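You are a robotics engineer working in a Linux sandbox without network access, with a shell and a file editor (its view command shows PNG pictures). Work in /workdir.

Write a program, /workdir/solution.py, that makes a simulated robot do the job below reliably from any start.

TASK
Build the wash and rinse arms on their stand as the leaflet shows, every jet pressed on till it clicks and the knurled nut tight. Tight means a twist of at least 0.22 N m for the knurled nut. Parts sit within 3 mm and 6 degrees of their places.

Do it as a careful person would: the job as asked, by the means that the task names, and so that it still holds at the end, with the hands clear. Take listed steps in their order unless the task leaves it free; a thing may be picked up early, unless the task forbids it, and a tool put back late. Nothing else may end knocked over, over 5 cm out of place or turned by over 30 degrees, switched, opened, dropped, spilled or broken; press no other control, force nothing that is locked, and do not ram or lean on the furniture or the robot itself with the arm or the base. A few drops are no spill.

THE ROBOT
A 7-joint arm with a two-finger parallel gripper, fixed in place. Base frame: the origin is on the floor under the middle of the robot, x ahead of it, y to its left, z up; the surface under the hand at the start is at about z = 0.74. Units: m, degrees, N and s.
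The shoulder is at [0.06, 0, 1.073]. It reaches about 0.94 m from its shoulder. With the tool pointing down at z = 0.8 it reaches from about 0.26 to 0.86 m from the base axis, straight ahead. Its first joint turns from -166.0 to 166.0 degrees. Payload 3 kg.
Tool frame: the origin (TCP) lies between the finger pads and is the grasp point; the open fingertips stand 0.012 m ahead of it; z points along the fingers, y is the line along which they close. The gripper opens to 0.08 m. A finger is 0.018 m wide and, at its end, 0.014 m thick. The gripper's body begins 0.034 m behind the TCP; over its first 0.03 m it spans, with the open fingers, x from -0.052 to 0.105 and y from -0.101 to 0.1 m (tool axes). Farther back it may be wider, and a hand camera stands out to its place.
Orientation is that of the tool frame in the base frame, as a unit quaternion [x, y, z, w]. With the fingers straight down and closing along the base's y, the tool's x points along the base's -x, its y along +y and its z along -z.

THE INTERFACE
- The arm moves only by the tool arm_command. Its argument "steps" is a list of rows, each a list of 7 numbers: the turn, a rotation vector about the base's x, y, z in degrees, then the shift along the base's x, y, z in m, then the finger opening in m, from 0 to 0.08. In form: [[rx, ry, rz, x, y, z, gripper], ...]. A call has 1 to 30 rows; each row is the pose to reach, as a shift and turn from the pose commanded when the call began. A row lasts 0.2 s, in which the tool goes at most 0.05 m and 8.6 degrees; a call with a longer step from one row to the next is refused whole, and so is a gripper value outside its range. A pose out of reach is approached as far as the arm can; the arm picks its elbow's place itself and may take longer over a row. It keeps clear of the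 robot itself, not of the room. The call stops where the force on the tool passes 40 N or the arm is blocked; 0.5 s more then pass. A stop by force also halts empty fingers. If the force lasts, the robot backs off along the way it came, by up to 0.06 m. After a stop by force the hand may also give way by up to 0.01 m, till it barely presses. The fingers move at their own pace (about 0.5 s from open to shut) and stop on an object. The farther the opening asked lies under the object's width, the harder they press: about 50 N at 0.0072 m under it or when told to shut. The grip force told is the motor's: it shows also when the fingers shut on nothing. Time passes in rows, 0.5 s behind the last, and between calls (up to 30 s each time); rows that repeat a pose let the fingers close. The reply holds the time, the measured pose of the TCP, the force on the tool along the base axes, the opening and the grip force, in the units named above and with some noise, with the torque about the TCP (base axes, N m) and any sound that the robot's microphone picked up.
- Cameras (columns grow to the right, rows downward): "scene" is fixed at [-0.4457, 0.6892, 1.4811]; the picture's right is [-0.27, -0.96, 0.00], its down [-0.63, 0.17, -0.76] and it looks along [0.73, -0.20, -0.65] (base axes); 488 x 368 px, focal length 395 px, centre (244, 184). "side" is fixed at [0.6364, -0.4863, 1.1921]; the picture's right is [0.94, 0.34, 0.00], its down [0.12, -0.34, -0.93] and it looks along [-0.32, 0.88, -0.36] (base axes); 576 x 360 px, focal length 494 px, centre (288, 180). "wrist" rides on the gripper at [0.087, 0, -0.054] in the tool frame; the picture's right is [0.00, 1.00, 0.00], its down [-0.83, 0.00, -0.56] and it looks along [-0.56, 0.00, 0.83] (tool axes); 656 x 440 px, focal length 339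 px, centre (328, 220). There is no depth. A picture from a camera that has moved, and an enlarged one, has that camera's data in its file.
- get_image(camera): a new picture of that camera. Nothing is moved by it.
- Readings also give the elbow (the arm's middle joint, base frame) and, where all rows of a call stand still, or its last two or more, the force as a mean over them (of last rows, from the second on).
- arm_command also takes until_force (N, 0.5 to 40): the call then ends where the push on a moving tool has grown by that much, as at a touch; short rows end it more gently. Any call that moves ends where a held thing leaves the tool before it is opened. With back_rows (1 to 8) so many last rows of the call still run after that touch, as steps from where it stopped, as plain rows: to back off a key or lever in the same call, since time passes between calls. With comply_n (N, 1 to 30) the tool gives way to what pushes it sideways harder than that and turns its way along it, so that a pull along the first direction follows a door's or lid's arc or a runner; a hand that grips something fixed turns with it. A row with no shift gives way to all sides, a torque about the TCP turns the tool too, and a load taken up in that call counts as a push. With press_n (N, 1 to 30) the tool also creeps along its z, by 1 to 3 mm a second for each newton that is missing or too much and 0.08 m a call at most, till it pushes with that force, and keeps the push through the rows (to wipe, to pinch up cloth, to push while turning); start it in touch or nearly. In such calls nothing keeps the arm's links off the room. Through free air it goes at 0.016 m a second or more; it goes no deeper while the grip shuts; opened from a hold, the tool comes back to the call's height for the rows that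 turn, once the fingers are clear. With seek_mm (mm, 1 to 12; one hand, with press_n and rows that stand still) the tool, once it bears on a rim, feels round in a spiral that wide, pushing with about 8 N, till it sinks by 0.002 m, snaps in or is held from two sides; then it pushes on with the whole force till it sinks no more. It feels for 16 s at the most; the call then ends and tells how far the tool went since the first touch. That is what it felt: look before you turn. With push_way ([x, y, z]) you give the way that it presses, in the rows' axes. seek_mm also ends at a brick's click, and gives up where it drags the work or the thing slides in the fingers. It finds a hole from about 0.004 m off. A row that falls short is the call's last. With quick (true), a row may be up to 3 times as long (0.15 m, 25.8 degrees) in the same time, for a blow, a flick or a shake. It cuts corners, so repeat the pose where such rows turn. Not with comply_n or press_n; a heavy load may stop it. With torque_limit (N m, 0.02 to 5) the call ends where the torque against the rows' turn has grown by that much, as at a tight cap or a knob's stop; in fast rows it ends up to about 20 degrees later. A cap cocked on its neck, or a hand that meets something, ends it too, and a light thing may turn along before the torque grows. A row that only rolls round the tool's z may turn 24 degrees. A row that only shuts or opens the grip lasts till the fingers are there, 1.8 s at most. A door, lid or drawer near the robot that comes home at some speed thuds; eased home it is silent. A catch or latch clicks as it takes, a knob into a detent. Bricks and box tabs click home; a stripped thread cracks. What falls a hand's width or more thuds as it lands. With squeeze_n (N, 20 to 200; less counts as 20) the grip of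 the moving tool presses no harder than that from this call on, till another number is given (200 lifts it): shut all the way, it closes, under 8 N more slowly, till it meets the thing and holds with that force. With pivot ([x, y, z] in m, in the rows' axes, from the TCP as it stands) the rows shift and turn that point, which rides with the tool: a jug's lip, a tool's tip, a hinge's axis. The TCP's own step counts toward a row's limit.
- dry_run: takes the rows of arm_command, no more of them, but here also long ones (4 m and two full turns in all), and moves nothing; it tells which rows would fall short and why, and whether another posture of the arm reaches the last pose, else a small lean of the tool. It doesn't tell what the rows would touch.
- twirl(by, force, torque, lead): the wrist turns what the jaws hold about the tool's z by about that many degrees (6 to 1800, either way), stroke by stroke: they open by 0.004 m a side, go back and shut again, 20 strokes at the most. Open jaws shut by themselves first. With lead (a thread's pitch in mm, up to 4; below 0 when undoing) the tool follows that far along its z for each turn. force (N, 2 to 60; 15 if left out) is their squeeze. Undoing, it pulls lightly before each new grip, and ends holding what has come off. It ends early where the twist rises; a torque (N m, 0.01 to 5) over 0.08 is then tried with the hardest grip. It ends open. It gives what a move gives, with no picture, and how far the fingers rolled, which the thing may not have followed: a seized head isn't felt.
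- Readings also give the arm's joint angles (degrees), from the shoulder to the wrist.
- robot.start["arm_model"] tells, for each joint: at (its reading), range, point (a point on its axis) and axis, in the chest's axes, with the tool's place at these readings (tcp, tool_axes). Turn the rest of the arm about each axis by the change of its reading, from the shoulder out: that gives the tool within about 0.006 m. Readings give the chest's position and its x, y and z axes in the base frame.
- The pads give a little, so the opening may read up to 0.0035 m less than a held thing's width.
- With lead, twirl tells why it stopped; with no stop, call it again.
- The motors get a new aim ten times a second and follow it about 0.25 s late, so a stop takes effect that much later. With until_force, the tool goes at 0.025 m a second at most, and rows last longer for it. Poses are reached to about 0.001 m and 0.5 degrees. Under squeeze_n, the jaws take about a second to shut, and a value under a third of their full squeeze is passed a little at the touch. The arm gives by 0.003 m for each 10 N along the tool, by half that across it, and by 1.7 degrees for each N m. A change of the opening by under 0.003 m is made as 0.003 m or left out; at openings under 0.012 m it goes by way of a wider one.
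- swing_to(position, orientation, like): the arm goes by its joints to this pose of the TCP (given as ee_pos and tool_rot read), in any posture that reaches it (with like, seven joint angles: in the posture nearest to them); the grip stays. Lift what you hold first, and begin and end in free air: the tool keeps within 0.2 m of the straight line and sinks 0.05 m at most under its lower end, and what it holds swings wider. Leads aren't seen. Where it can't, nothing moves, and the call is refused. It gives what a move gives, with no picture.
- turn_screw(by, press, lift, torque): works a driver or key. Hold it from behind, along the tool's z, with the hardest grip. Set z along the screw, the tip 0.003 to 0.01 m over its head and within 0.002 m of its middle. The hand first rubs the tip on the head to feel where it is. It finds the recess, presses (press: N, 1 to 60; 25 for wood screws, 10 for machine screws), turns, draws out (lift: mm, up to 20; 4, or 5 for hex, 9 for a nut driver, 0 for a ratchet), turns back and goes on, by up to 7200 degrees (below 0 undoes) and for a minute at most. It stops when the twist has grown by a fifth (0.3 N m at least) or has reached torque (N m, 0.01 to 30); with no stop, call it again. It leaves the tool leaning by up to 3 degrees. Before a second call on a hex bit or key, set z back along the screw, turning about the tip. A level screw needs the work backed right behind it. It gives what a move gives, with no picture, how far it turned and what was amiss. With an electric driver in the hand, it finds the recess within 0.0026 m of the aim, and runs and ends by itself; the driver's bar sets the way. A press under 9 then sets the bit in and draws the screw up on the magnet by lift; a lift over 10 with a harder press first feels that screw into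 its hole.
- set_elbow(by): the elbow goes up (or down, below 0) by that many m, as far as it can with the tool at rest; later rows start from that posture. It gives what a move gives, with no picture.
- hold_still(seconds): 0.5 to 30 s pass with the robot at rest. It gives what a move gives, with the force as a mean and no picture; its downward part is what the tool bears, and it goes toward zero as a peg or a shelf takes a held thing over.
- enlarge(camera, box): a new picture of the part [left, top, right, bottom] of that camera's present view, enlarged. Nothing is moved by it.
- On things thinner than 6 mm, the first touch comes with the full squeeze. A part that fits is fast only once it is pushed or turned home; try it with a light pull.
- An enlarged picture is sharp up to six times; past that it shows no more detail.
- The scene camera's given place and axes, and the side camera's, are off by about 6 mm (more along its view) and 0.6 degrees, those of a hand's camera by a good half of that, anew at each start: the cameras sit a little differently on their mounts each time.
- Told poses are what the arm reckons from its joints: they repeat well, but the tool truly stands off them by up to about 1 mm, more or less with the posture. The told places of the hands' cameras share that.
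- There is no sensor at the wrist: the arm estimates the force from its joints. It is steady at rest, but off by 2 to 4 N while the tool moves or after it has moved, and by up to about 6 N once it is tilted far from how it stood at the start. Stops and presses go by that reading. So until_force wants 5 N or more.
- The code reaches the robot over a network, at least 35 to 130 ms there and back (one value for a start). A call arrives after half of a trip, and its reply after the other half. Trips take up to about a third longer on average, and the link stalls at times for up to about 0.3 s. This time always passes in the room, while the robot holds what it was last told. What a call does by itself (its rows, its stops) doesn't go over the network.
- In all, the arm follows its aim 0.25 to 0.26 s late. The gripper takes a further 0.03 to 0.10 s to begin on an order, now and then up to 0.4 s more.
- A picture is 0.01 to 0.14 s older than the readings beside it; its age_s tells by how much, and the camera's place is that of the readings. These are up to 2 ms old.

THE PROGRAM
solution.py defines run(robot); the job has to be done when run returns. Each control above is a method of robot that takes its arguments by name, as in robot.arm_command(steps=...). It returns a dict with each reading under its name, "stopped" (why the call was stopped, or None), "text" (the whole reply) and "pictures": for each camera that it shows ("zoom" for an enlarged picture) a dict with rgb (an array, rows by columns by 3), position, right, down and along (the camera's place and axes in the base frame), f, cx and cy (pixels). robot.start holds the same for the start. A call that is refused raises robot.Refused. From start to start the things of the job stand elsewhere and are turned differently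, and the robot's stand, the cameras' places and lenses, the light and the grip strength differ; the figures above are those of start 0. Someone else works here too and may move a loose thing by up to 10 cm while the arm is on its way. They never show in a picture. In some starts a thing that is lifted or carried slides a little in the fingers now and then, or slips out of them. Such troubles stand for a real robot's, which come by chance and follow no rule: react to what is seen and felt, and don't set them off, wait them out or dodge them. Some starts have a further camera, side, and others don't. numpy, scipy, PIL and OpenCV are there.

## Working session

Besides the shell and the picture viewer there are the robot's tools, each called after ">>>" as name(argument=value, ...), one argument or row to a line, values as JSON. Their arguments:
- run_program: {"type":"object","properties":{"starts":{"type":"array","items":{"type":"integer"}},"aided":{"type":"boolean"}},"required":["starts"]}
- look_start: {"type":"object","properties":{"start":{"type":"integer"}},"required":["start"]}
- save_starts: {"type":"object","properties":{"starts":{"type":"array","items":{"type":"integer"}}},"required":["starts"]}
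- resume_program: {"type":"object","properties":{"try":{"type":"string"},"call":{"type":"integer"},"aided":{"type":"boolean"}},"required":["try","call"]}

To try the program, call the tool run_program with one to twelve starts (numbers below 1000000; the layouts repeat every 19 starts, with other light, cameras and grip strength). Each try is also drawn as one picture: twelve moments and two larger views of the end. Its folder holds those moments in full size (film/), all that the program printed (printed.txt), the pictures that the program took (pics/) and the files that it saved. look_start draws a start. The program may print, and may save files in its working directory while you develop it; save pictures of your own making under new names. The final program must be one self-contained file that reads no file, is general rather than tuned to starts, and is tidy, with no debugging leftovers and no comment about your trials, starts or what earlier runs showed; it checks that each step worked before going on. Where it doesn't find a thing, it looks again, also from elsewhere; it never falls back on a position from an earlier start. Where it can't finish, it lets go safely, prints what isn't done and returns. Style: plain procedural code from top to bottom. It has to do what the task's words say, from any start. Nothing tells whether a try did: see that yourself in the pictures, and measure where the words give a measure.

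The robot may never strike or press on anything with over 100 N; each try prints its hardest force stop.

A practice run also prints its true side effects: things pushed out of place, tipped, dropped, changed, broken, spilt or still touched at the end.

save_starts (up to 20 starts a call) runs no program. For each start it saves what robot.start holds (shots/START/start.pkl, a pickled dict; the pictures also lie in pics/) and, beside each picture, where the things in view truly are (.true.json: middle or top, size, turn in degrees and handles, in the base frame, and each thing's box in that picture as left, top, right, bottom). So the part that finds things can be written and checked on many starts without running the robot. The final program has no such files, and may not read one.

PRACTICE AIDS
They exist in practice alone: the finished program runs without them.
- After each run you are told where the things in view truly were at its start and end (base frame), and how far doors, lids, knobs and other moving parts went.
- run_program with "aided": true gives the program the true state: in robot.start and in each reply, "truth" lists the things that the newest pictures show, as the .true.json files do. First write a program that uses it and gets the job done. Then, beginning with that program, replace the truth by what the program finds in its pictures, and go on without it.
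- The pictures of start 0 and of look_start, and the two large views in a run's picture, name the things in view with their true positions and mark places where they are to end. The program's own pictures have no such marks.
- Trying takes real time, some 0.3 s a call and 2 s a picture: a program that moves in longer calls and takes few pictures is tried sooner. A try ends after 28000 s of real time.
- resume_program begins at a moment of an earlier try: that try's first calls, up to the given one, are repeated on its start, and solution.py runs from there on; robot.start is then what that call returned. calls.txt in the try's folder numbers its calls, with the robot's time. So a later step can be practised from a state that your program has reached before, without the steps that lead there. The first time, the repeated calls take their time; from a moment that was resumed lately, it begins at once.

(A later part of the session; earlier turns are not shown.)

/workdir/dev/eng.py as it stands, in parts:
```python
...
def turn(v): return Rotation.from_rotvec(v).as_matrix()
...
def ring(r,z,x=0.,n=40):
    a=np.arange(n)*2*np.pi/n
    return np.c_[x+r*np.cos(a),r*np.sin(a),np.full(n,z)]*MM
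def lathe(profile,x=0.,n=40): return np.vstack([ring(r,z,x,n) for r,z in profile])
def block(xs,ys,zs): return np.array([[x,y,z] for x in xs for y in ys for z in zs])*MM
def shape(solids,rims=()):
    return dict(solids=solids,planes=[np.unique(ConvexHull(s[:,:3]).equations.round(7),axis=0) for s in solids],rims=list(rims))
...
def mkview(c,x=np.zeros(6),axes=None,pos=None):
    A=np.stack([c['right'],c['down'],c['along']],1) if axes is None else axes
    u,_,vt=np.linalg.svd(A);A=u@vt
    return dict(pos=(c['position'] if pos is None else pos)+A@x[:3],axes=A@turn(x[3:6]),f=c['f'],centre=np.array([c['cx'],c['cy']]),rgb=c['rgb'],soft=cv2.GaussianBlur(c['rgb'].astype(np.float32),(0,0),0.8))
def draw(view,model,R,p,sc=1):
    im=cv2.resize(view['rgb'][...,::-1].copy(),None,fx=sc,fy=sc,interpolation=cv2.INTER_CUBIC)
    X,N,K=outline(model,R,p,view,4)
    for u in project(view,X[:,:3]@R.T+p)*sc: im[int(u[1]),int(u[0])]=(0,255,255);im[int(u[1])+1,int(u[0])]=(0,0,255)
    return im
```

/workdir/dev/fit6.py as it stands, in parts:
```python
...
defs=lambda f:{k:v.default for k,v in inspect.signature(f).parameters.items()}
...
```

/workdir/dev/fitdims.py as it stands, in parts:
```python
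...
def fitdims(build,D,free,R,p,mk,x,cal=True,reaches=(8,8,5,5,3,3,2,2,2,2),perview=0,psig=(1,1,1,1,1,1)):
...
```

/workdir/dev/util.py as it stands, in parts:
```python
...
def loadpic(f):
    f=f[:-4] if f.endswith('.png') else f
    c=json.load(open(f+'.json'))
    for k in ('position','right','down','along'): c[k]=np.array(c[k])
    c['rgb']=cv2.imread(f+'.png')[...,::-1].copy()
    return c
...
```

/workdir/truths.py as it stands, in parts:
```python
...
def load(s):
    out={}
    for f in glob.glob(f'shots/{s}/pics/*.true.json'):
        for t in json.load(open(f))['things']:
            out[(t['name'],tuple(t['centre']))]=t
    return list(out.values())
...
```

View /workdir/tmp/a.png

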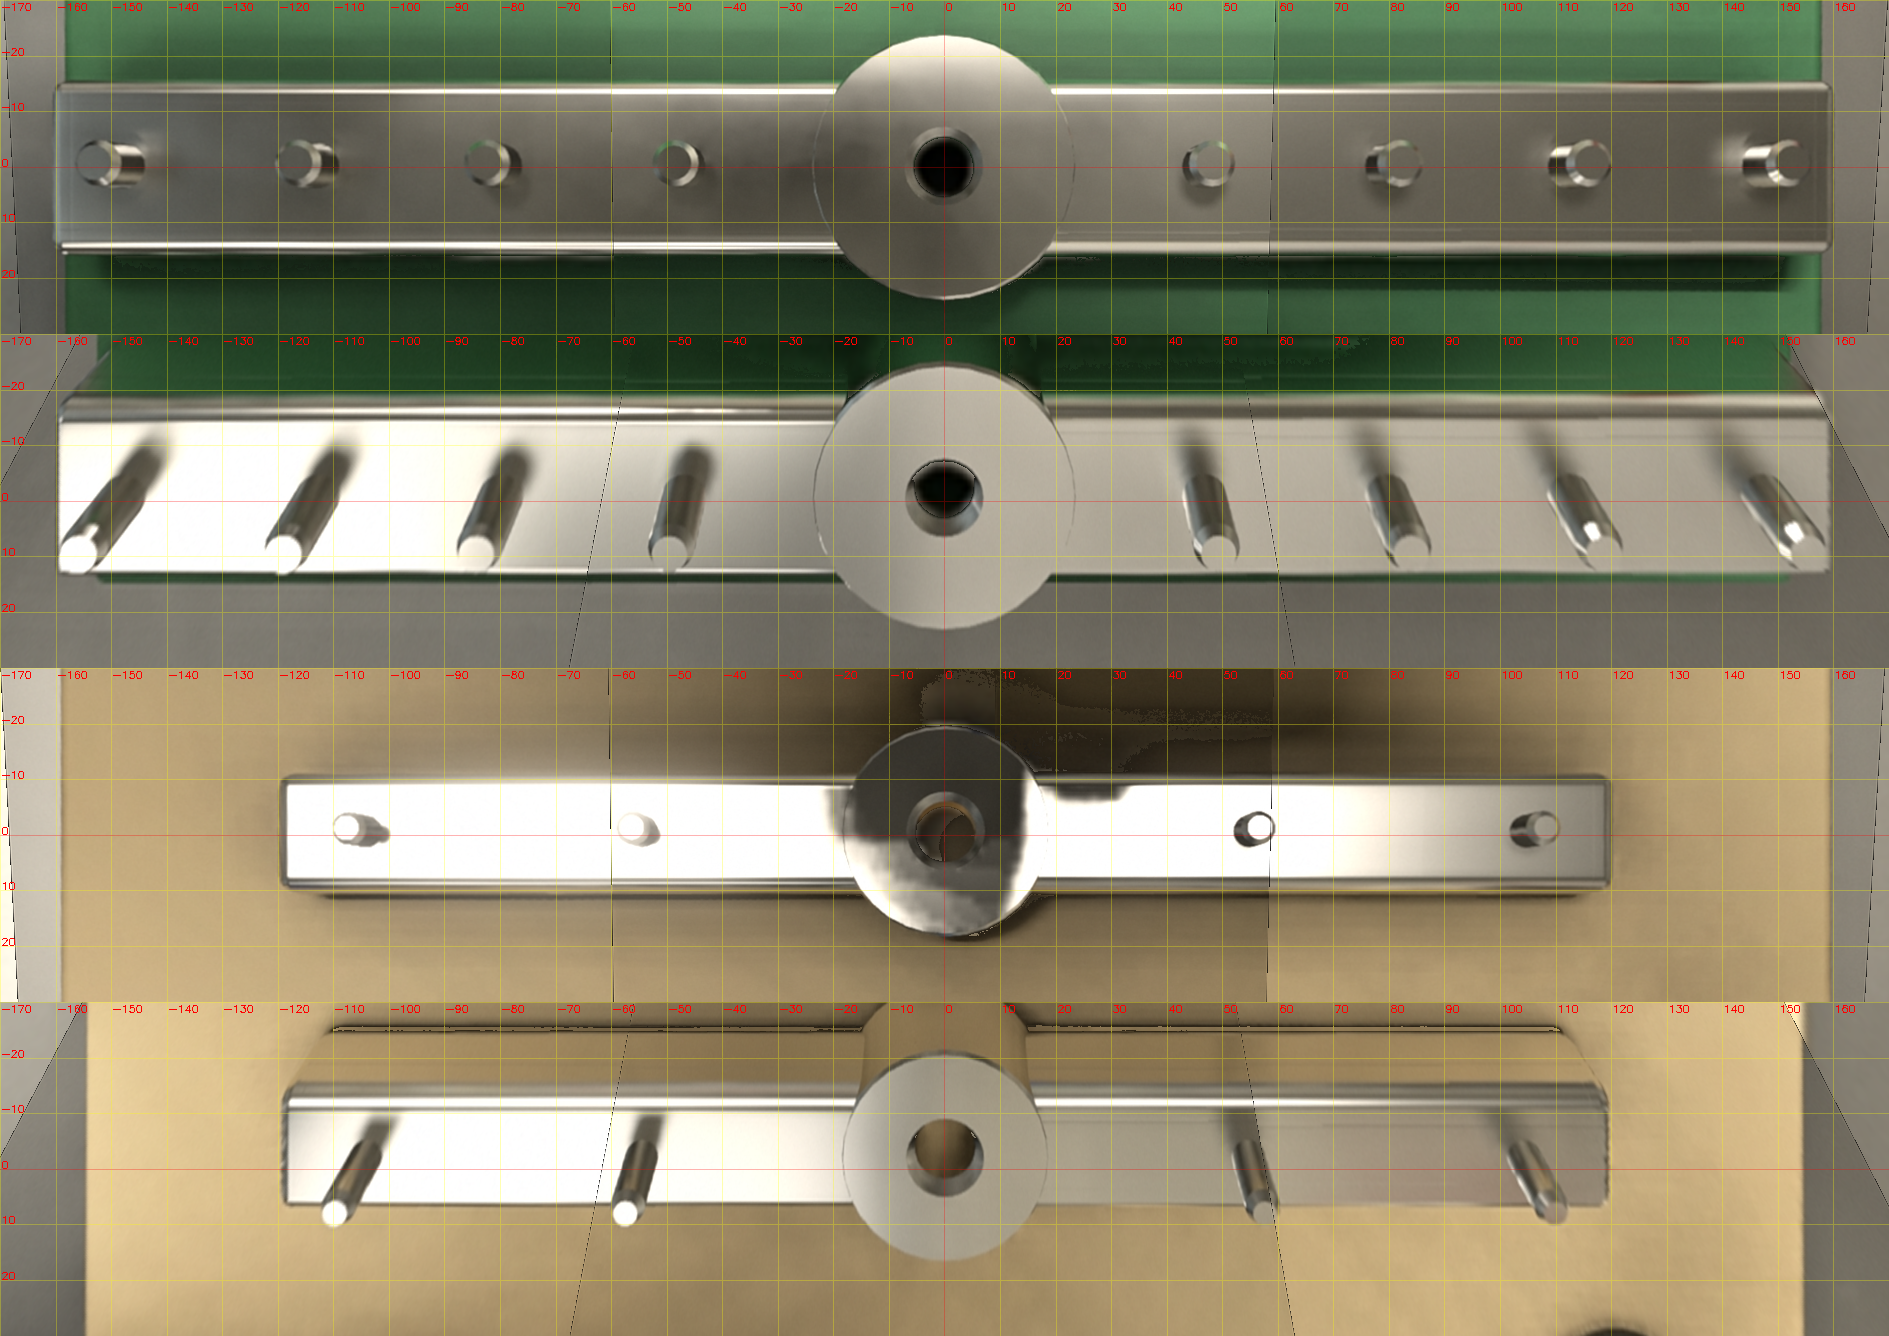

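```bash
cd /workdir; cat > dev/fit7.py <<'E'
import sys,glob; sys.path.insert(0,'dev')
from fit6 import *
from util import loadpic
def longarm(L=159.5,W=14.7,T=15,hr=23,hz=16,cr=7,nr=4,nz=24,nc=1,x1=46,x2=80,x3=113,x4=146):
    S=[block((-L,L),(-W,W),(T-.05,T)),lathe([(hr,hz-.05),(hr,hz)])]
    for x in (x1,x2,x3,x4):
        for s in (1,-1): S.append(lathe([(nr,hz),(nr,nz-nc),(nr-nc,nz)],s*x,16))
    return S,[(ring(cr,hz),1)]
def shortarm(L=119.5,W=9.8,T=11,hr=18,hz=12,cr=7,nr=3,nz=21,nc=1,x1=54,x2=104):
    S=[block((-L,L),(-W,W),(T-.05,T)),lathe([(hr,hz-.05),(hr,hz)])]
    for x in (x1,x2):
        for s in (1,-1): S.append(lathe([(nr,hz),(nr,nz-nc),(nr-nc,nz)],s*x,16))
    return S,[(ring(cr,hz),1)]
if __name__=='__main__':
  full=pickle.load(open('runs/006_start3/calib.pkl','rb')); E,d,x=pickle.load(open('runs/006_start3/cal_ee.pkl','rb'))
  x=x+np.r_[np.array([-.2,1,-.3])*MM,np.radians([.25,0,-.05])]
  ims=[]
  for b,log,p in ((longarm,full[9:12],[.1573,.655,.7476]),(shortarm,full[12:],[.6545,.158,.7476])):
    def mk(x): return [(i,mkview(c,x,E@np.stack([c['right'],c['down'],c['along']],1),c['position']-d)) for i,l in enumerate(log) for c in l[3]]
    D=defs(b);R=turn([0,0,np.radians(45)]);ps=(1,1,1,1e-3,1e-3,1)
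    D1,R,p,_=fitdims(b,D,[],R,np.array(p),mk,x,cal=False,reaches=(8,8,5,5),psig=ps)
    D1,R,p,_=fitdims(b,D,[k for k in D if k!='nz'],R,p,mk,x,cal=False,perview=2,reaches=(5,5,4,4,3,3,3,3,2,2),psig=ps)
    M=shape(*b(**D1)); V=mk(x); ims.append(np.hstack([draw(V[k][1],M,R,p) for k in (3,4,8)]))
  cv2.imwrite('tmp/a.png',np.vstack(ims))
  # small parts from start 2
  def pic(n): return loadpic(glob.glob('runs/004_start2/pics/%03d_*.png'%n)[0])
  mk=lambda x:[(g,mkview(pic(n),x)) for g,ns in enumerate(((2,3,4,5),(7,8,9,11),(13,14,15,16))) for n in ns]
  D1,R,p,x=fitdims(stand,defs(stand),[],turn([0,0,np.radians(-41)]),np.array([.348,.416,.74]),mk,np.zeros(6),reaches=(20,15,10,8,8,5,5,3,3,2,2))
  def washer(r=17,c=.6,h=5,hr=6): return [lathe([(r,0),(r,h-c),(r-c,h)])],[(ring(hr,h),1)]
  def bush(r=12.5,c=.6,h=22,hr=7): return [lathe([(r,0),(r,h-c),(r-c,h)])],[(ring(hr,h),1)]
  for b,n,P in ((washer,20,[0.262,0.658,0.756]),(bush,33,[0.562,0.25,0.748])):
    D1,R,p,_=fitdims(b,defs(b),['r','hr','c'],np.eye(3),np.array(P),lambda x:[(0,mkview(pic(n),x))],x,cal=False,reaches=(20,15,10,8,5,3,3),psig=(1,1,1e-7,1e-7,1e-7,1e-7))
E
python3 dev/fit7.py
```

```text
med res 1.624 cal [-0.495 -0.851 -0.478] [-0.239  0.227 -0.331] p [157.062 655.375 747.774] rot [-0.145  0.022 45.053]
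{}
med res 0.361 cal [-0.495 -0.851 -0.478] [-0.239  0.227 -0.331] p [157.392 655.198 747.714] rot [-0.559 -0.001 45.084]
{'L': 160.22, 'W': 14.39, 'T': 15.01, 'hr': 23.86, 'hz': 15.59, 'cr': 7.03, 'nr': 3.98, 'nc': 0.8, 'x1': 47.02, 'x2': 80.08, 'x3': 113.17, 'x4': 148.19}
perview sd [0.183 0.065 0.248] [0.012 0.027 0.028]
med res 1.158 cal [-0.495 -0.851 -0.478] [-0.239  0.227 -0.331] p [655.089 157.337 748.969] rot [-1.407 -0.229 44.946]
{}
med res 0.396 cal [-0.495 -0.851 -0.478] [-0.239  0.227 -0.331] p [655.293 157.722 747.877] rot [-0.526 -0.004 45.012]
{'L': 119.66, 'W': 9.58, 'T': 12.25, 'hr': 18.84, 'hz': 13.06, 'cr': 7.01, 'nr': 2.93, 'nc': 0.94, 'x1': 55.04, 'x2': 105.11}
perview sd [0.102 0.079 0.075] [0.031 0.053 0.056]
med res 0.724 cal [6.654 0.738 5.821] [-0.317 -1.403 -1.452] p [350.068 416.799 738.538] rot [ -0.319  -0.446 -39.857]
{}
med res 1.436 cal [6.654 0.738 5.821] [-0.317 -1.403 -1.452] p [263.585 657.336 756.   ] rot [ 0. -0. -0.]
{'r': 16.37, 'hr': 7.3, 'c': 1.48}
med res 1.543 cal [6.654 0.738 5.821] [-0.317 -1.403 -1.452] p [561.744 251.142 748.   ] rot [-0. -0. -0.]
{'r': 13.12, 'hr': 5.42, 'c': 3.02}
```

View /workdir/tmp/a.png

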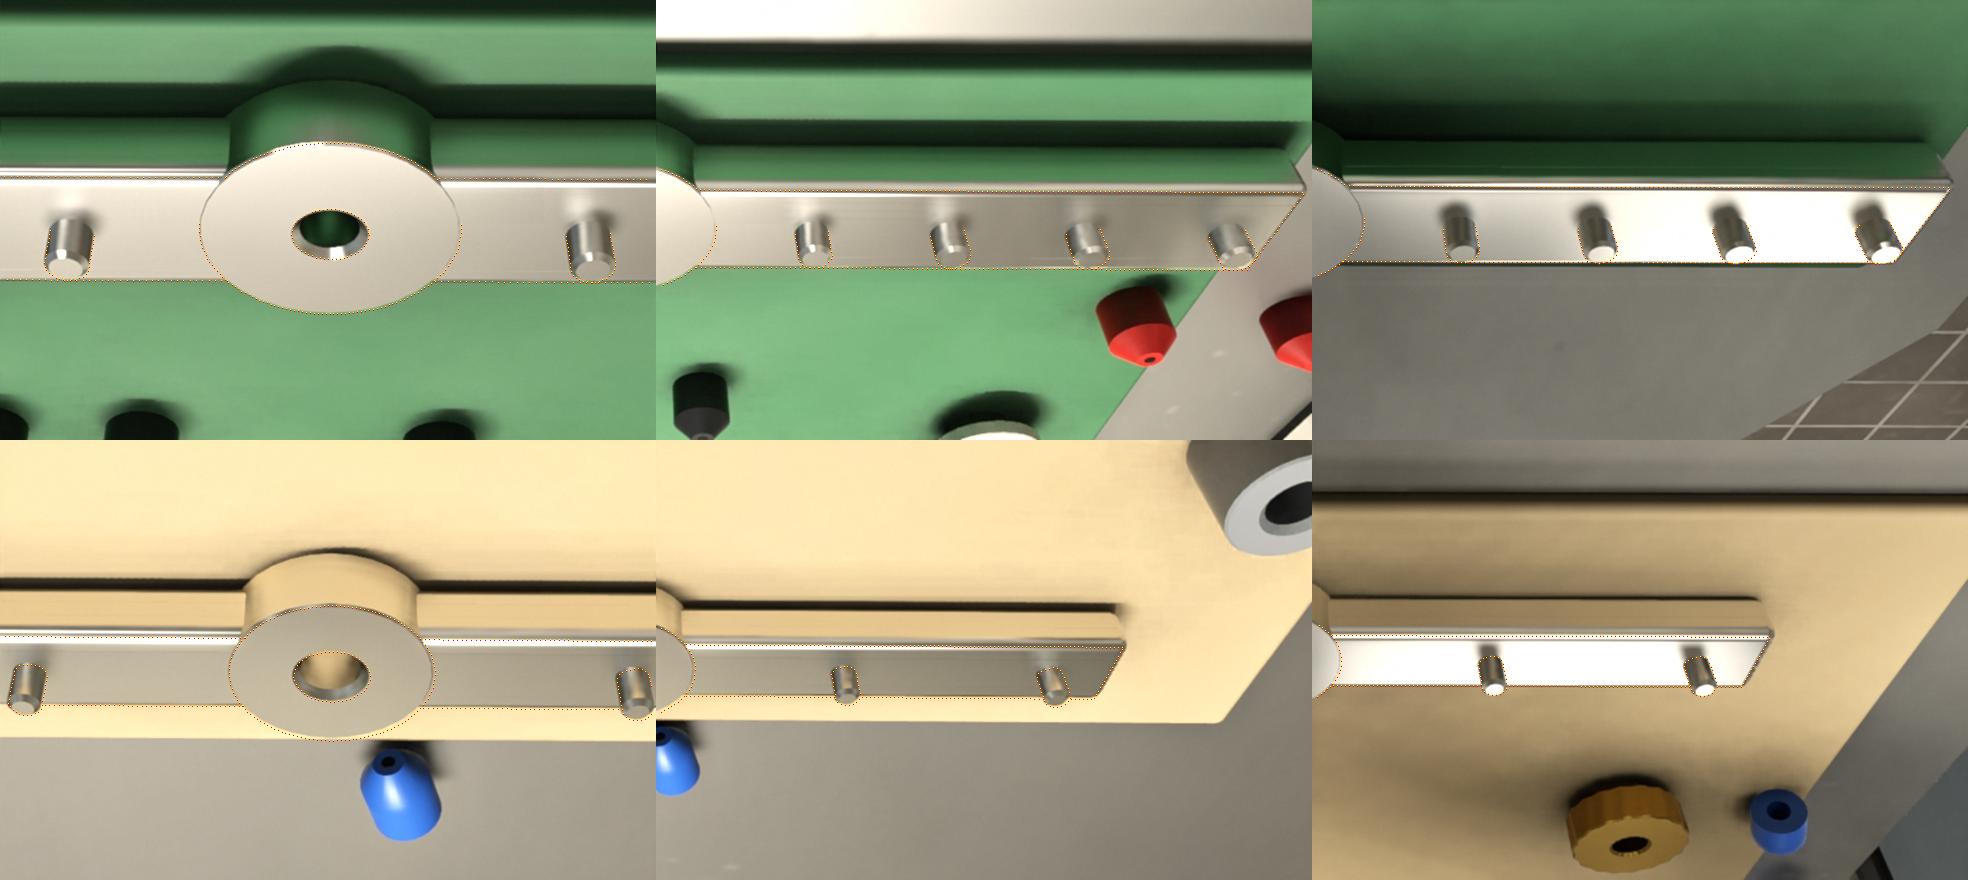

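```bash
cd /workdir && ls -la . dev runs tmp | head -150 && cat dev/base0.py && cat dev/eng.py
```

```text
.:
total 48
drwxr-xr-x  8 agent agent 4096 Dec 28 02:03 .
drwxr-xr-x 22 root  root  4096 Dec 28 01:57 ..
drwxr-xr-x  2 agent agent 4096 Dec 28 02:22 dev
-rw-r--r--  1 agent agent  645 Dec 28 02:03 mont.py
-rw-r--r--  1 agent agent  691 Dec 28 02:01 montage.py
drwxr-xr-x  2 agent agent 4096 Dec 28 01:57 pics
drwxr-xr-x  9 agent agent 4096 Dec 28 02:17 runs
drwxr-xr-x 21 agent agent 4096 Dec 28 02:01 shots
-rw-r--r--  1 agent agent 2741 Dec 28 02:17 solution.py
drwxr-xr-x  3 agent agent 4096 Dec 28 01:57 start0
drwxr-xr-x  2 agent agent 4096 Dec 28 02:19 tmp
-rw-r--r--  1 agent agent  971 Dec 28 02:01 truths.py

dev:
total 80
drwxr-xr-x 2 agent agent 4096 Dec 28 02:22 .
drwxr-xr-x 8 agent agent 4096 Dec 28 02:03 ..
-rw-r--r-- 1 agent agent 1952 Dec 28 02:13 ba_sift.py
-rw-r--r-- 1 agent agent  941 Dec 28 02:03 base0.py
-rw-r--r-- 1 agent agent 3684 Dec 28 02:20 eng.py
-rw-r--r-- 1 agent agent 1786 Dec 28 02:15 fit2.py
-rw-r--r-- 1 agent agent 2320 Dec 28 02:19 fit3.py
-rw-r--r-- 1 agent agent 1791 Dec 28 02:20 fit4.py
-rw-r--r-- 1 agent agent 1827 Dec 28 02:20 fit5.py
-rw-r--r-- 1 agent agent 1879 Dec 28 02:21 fit5b.py
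-rw-r--r-- 1 agent agent 2643 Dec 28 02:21 fit6.py
-rw-r--r-- 1 agent agent 2330 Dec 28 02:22 fit7.py
-rw-r--r-- 1 agent agent 4058 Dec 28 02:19 fitdims.py
-rw-r--r-- 1 agent agent 1790 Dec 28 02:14 t1.py
-rw-r--r-- 1 agent agent 1680 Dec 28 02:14 util.py
-rw-r--r-- 1 agent agent  470 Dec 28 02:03 x1.py
-rw-r--r-- 1 agent agent  998 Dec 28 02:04 x2.py
-rw-r--r-- 1 agent agent 1237 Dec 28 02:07 x3.py
-rw-r--r-- 1 agent agent 1427 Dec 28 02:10 x4.py
-rw-r--r-- 1 agent agent 1800 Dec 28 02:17 x5.py

runs:
total 36
drwxr-xr-x 9 agent agent 4096 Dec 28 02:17 .
drwxr-xr-x 8 agent agent 4096 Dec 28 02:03 ..
drwxr-xr-x 4 agent agent 4096 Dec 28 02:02 002_start2
drwxr-xr-x 4 agent agent 4096 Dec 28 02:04 003_start2
drwxr-xr-x 4 agent agent 4096 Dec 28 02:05 004_start2
drwxr-xr-x 4 agent agent 4096 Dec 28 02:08 005_start2
drwxr-xr-x 4 agent agent 4096 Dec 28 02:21 006_start3
drwxr-xr-x 4 agent agent 4096 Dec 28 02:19 007_start14
drwxr-xr-x 4 agent agent 4096 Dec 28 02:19 007_start9

tmp:
total 35504
drwxr-xr-x 2 agent agent    4096 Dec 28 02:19 .
drwxr-xr-x 8 agent agent    4096 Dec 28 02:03 ..
-rw-r--r-- 1 agent agent 1627472 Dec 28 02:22 a.png
-rw-r--r-- 1 agent agent 2097679 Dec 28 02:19 a0.png
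-rw-r--r-- 1 agent agent 2211137 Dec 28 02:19 a1.png
-rw-r--r-- 1 agent agent 3656248 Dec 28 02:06 b.png
-rw-r--r-- 1 agent agent 2729139 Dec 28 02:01 m_scene_0.png
-rw-r--r-- 1 agent agent 2828535 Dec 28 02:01 m_scene_1.png
-rw-r--r-- 1 agent agent 2711839 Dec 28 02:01 m_scene_2.png
-rw-r--r-- 1 agent agent  487137 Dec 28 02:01 m_scene_3.png
-rw-r--r-- 1 agent agent 2913163 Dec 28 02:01 m_side_0.png
-rw-r--r-- 1 agent agent 2979394 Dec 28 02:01 m_side_1.png
-rw-r--r-- 1 agent agent 2904429 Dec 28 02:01 m_side_2.png
-rw-r--r-- 1 agent agent  477718 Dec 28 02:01 m_side_3.png
-rw-r--r-- 1 agent agent 2905797 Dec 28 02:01 m_wrist_0.png
-rw-r--r-- 1 agent agent 2541681 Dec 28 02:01 m_wrist_1.png
-rw-r--r-- 1 agent agent 2794001 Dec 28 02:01 m_wrist_2.png
-rw-r--r-- 1 agent agent  446346 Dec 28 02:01 m_wrist_3.png
import numpy as np, cv2, pickle
from scipy.spatial.transform import Rotation as Rot
CAM=np.array([0.087,0,-0.054]); ALONG=np.array([-0.563,0,0.8264])
def down(yaw,tilt=0):
    a=np.radians(yaw)
    R=np.array([[np.cos(a),np.sin(a),0],[np.sin(a),-np.cos(a),0],[0,0,-1.]])
    return R@Rot.from_euler('y',tilt,degrees=True).as_matrix()
def swing(robot,p,R,**k):
    return robot.swing_to(position=[float(x) for x in p],orientation=[float(x) for x in Rot.from_matrix(R).as_quat()],**k)
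def lookat(robot,P,d,R):
    p=np.array(P)-d*R@ALONG-R@CAM
    return swing(robot,p,R)
def proj(c,P):
    v=np.array(P)-c['position']; z=v@c['along']
    return np.array([c['cx']+c['f']*(v@c['right'])/z,c['cy']+c['f']*(v@c['down'])/z])
def zoom(robot,c,P,k):
    u,v=proj(c,P); w,h=656/k/2,440/k/2
    u=min(max(u,w),656-w); v=min(max(v,h),440-h)
    return robot.enlarge(camera='wrist',box=[float(u-w),float(v-h),float(u+w),float(v+h)])['pictures']['zoom']
import cv2
import numpy as np
from scipy.spatial import ConvexHull
from scipy.spatial.transform import Rotation
MM=1e-3
def turn(v): return Rotation.from_rotvec(v).as_matrix()
def unit(v):
    v=np.asarray(v,float); return v/np.maximum(np.linalg.norm(v,axis=-1,keepdims=True),1e-12)
def ring(r,z,x=0.,n=40):
    a=np.arange(n)*2*np.pi/n
    return np.c_[x+r*np.cos(a),r*np.sin(a),np.full(n,z)]*MM
def lathe(profile,x=0.,n=40): return np.vstack([ring(r,z,x,n) for r,z in profile])
def block(xs,ys,zs): return np.array([[x,y,z] for x in xs for y in ys for z in zs])*MM
def shape(solids,rims=()):
    return dict(solids=solids,planes=[np.unique(ConvexHull(s[:,:3]).equations.round(7),axis=0) for s in solids],rims=list(rims))
def project(view,P):
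    c=(P-view['pos'])@view['axes']
    return view['centre']+view['f']*c[...,:2]/np.maximum(c[...,2:],1e-3)
def blocked(planes,start,eye):
    a=start@planes[:,:3].T+planes[:,3]; b=(eye-start)@planes[:,:3].T
    with np.errstate(divide='ignore',invalid='ignore'): t=-a/b
    enter=np.where(b<0,t,0).max(1,initial=0); leave=np.where(b>=0,t,1).min(1,initial=1)
    return enter<leave
def outline(model,R,p,view,step):
    eye=(view['pos']-p)@R
    loops=[]
    for k,s in enumerate(model['solids']):
        uv=project(view,s[:,:3]@R.T+p)
        loops.append((s[cv2.convexHull(uv.astype(np.float32),returnPoints=False)[:,0]],k))
    for s,side in model['rims']:
        if side==0 or (eye[2]-s[0,2])*side>0.15*np.linalg.norm(eye-s[0,:3]): loops.append((s,-1))
    X,N,K=[],[],[]
    for s,k in loops:
        s=np.vstack([s,s[:1]]); uv=project(view,s[:,:3]@R.T+p)
        d=np.diff(uv,axis=0); L=np.r_[0,np.cumsum(np.linalg.norm(d,axis=1))]
        at=np.arange(step/2,L[-1],max(step,L[-1]/600)); i=np.searchsorted(L,at)-1
        t=((at-L[i])/(L[i+1]-L[i]))[:,None]
        X.append(s[i]+t*(s[i+1]-s[i])); N.append(unit(d[i])@[[0,-1],[1,0]]); K.append(np.full(len(i),k))
    X,N,K=np.vstack(X),np.vstack(N),np.concatenate(K)
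    probe=X[:,:3]+0.25*MM*N@view['axes'][:,:2].T@R
    probe=probe+np.where(K<0,0.8,-0.8)[:,None]*MM*unit(eye-probe)
    uv=project(view,X[:,:3]@R.T+p); h,w=view['rgb'].shape[:2]
    ok=(uv>4).all(1)&(uv<[w-4,h-4]).all(1)
    for k,planes in enumerate(model['planes']):
        m=ok&(K!=k); ok[m]=~blocked(planes,probe[m],eye)
    return X[ok],N[ok],K[ok]
def edges(view,uv,N,reach):
    s=np.arange(-reach-1.5,reach+1.6,0.5); T=N@[[0,1],[-1,0]]
    prof=0
    for k in (-1.5,0,1.5):
        g=(uv[:,None]+s[None,:,None]*N[:,None]+k*T[:,None]-0.5).astype(np.float32)
        prof=prof+cv2.remap(view['soft'],g[...,0],g[...,1],cv2.INTER_LINEAR,borderMode=cv2.BORDER_REPLICATE)/3
    d=np.linalg.norm(prof[:,4:]-prof[:,:-4],axis=2)/2/np.sqrt(3); s=s[2:-2]
    peak=(d[:,1:-1]>=d[:,2:])&(d[:,1:-1]>=d[:,:-2])
    i=1+np.argmax(peak*np.sqrt(d[:,1:-1])*np.exp(-0.5*(s[1:-1]/reach/0.8)**2),1); r=np.arange(len(uv))
    a,b,c=d[r,i-1],d[r,i],d[r,i+1]
    off=s[i]+0.25*np.clip((a-c)/np.minimum(a+c-2*b,-1e-6),-1,1)
    return off,peak[r,i-1]*b**2/(b**2+2.5**2)
def mkview(c,x=np.zeros(6),axes=None,pos=None):
    A=np.stack([c['right'],c['down'],c['along']],1) if axes is None else axes
    u,_,vt=np.linalg.svd(A);A=u@vt
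    return dict(pos=(c['position'] if pos is None else pos)+A@x[:3],axes=A@turn(x[3:6]),f=c['f'],centre=np.array([c['cx'],c['cy']]),rgb=c['rgb'],soft=cv2.GaussianBlur(c['rgb'].astype(np.float32),(0,0),0.8))
def draw(view,model,R,p,sc=1):
    im=cv2.resize(view['rgb'][...,::-1].copy(),None,fx=sc,fy=sc,interpolation=cv2.INTER_CUBIC)
    X,N,K=outline(model,R,p,view,4)
    for u in project(view,X[:,:3]@R.T+p)*sc: im[int(u[1]),int(u[0])]=(0,255,255);im[int(u[1])+1,int(u[0])]=(0,0,255)
    return im
```

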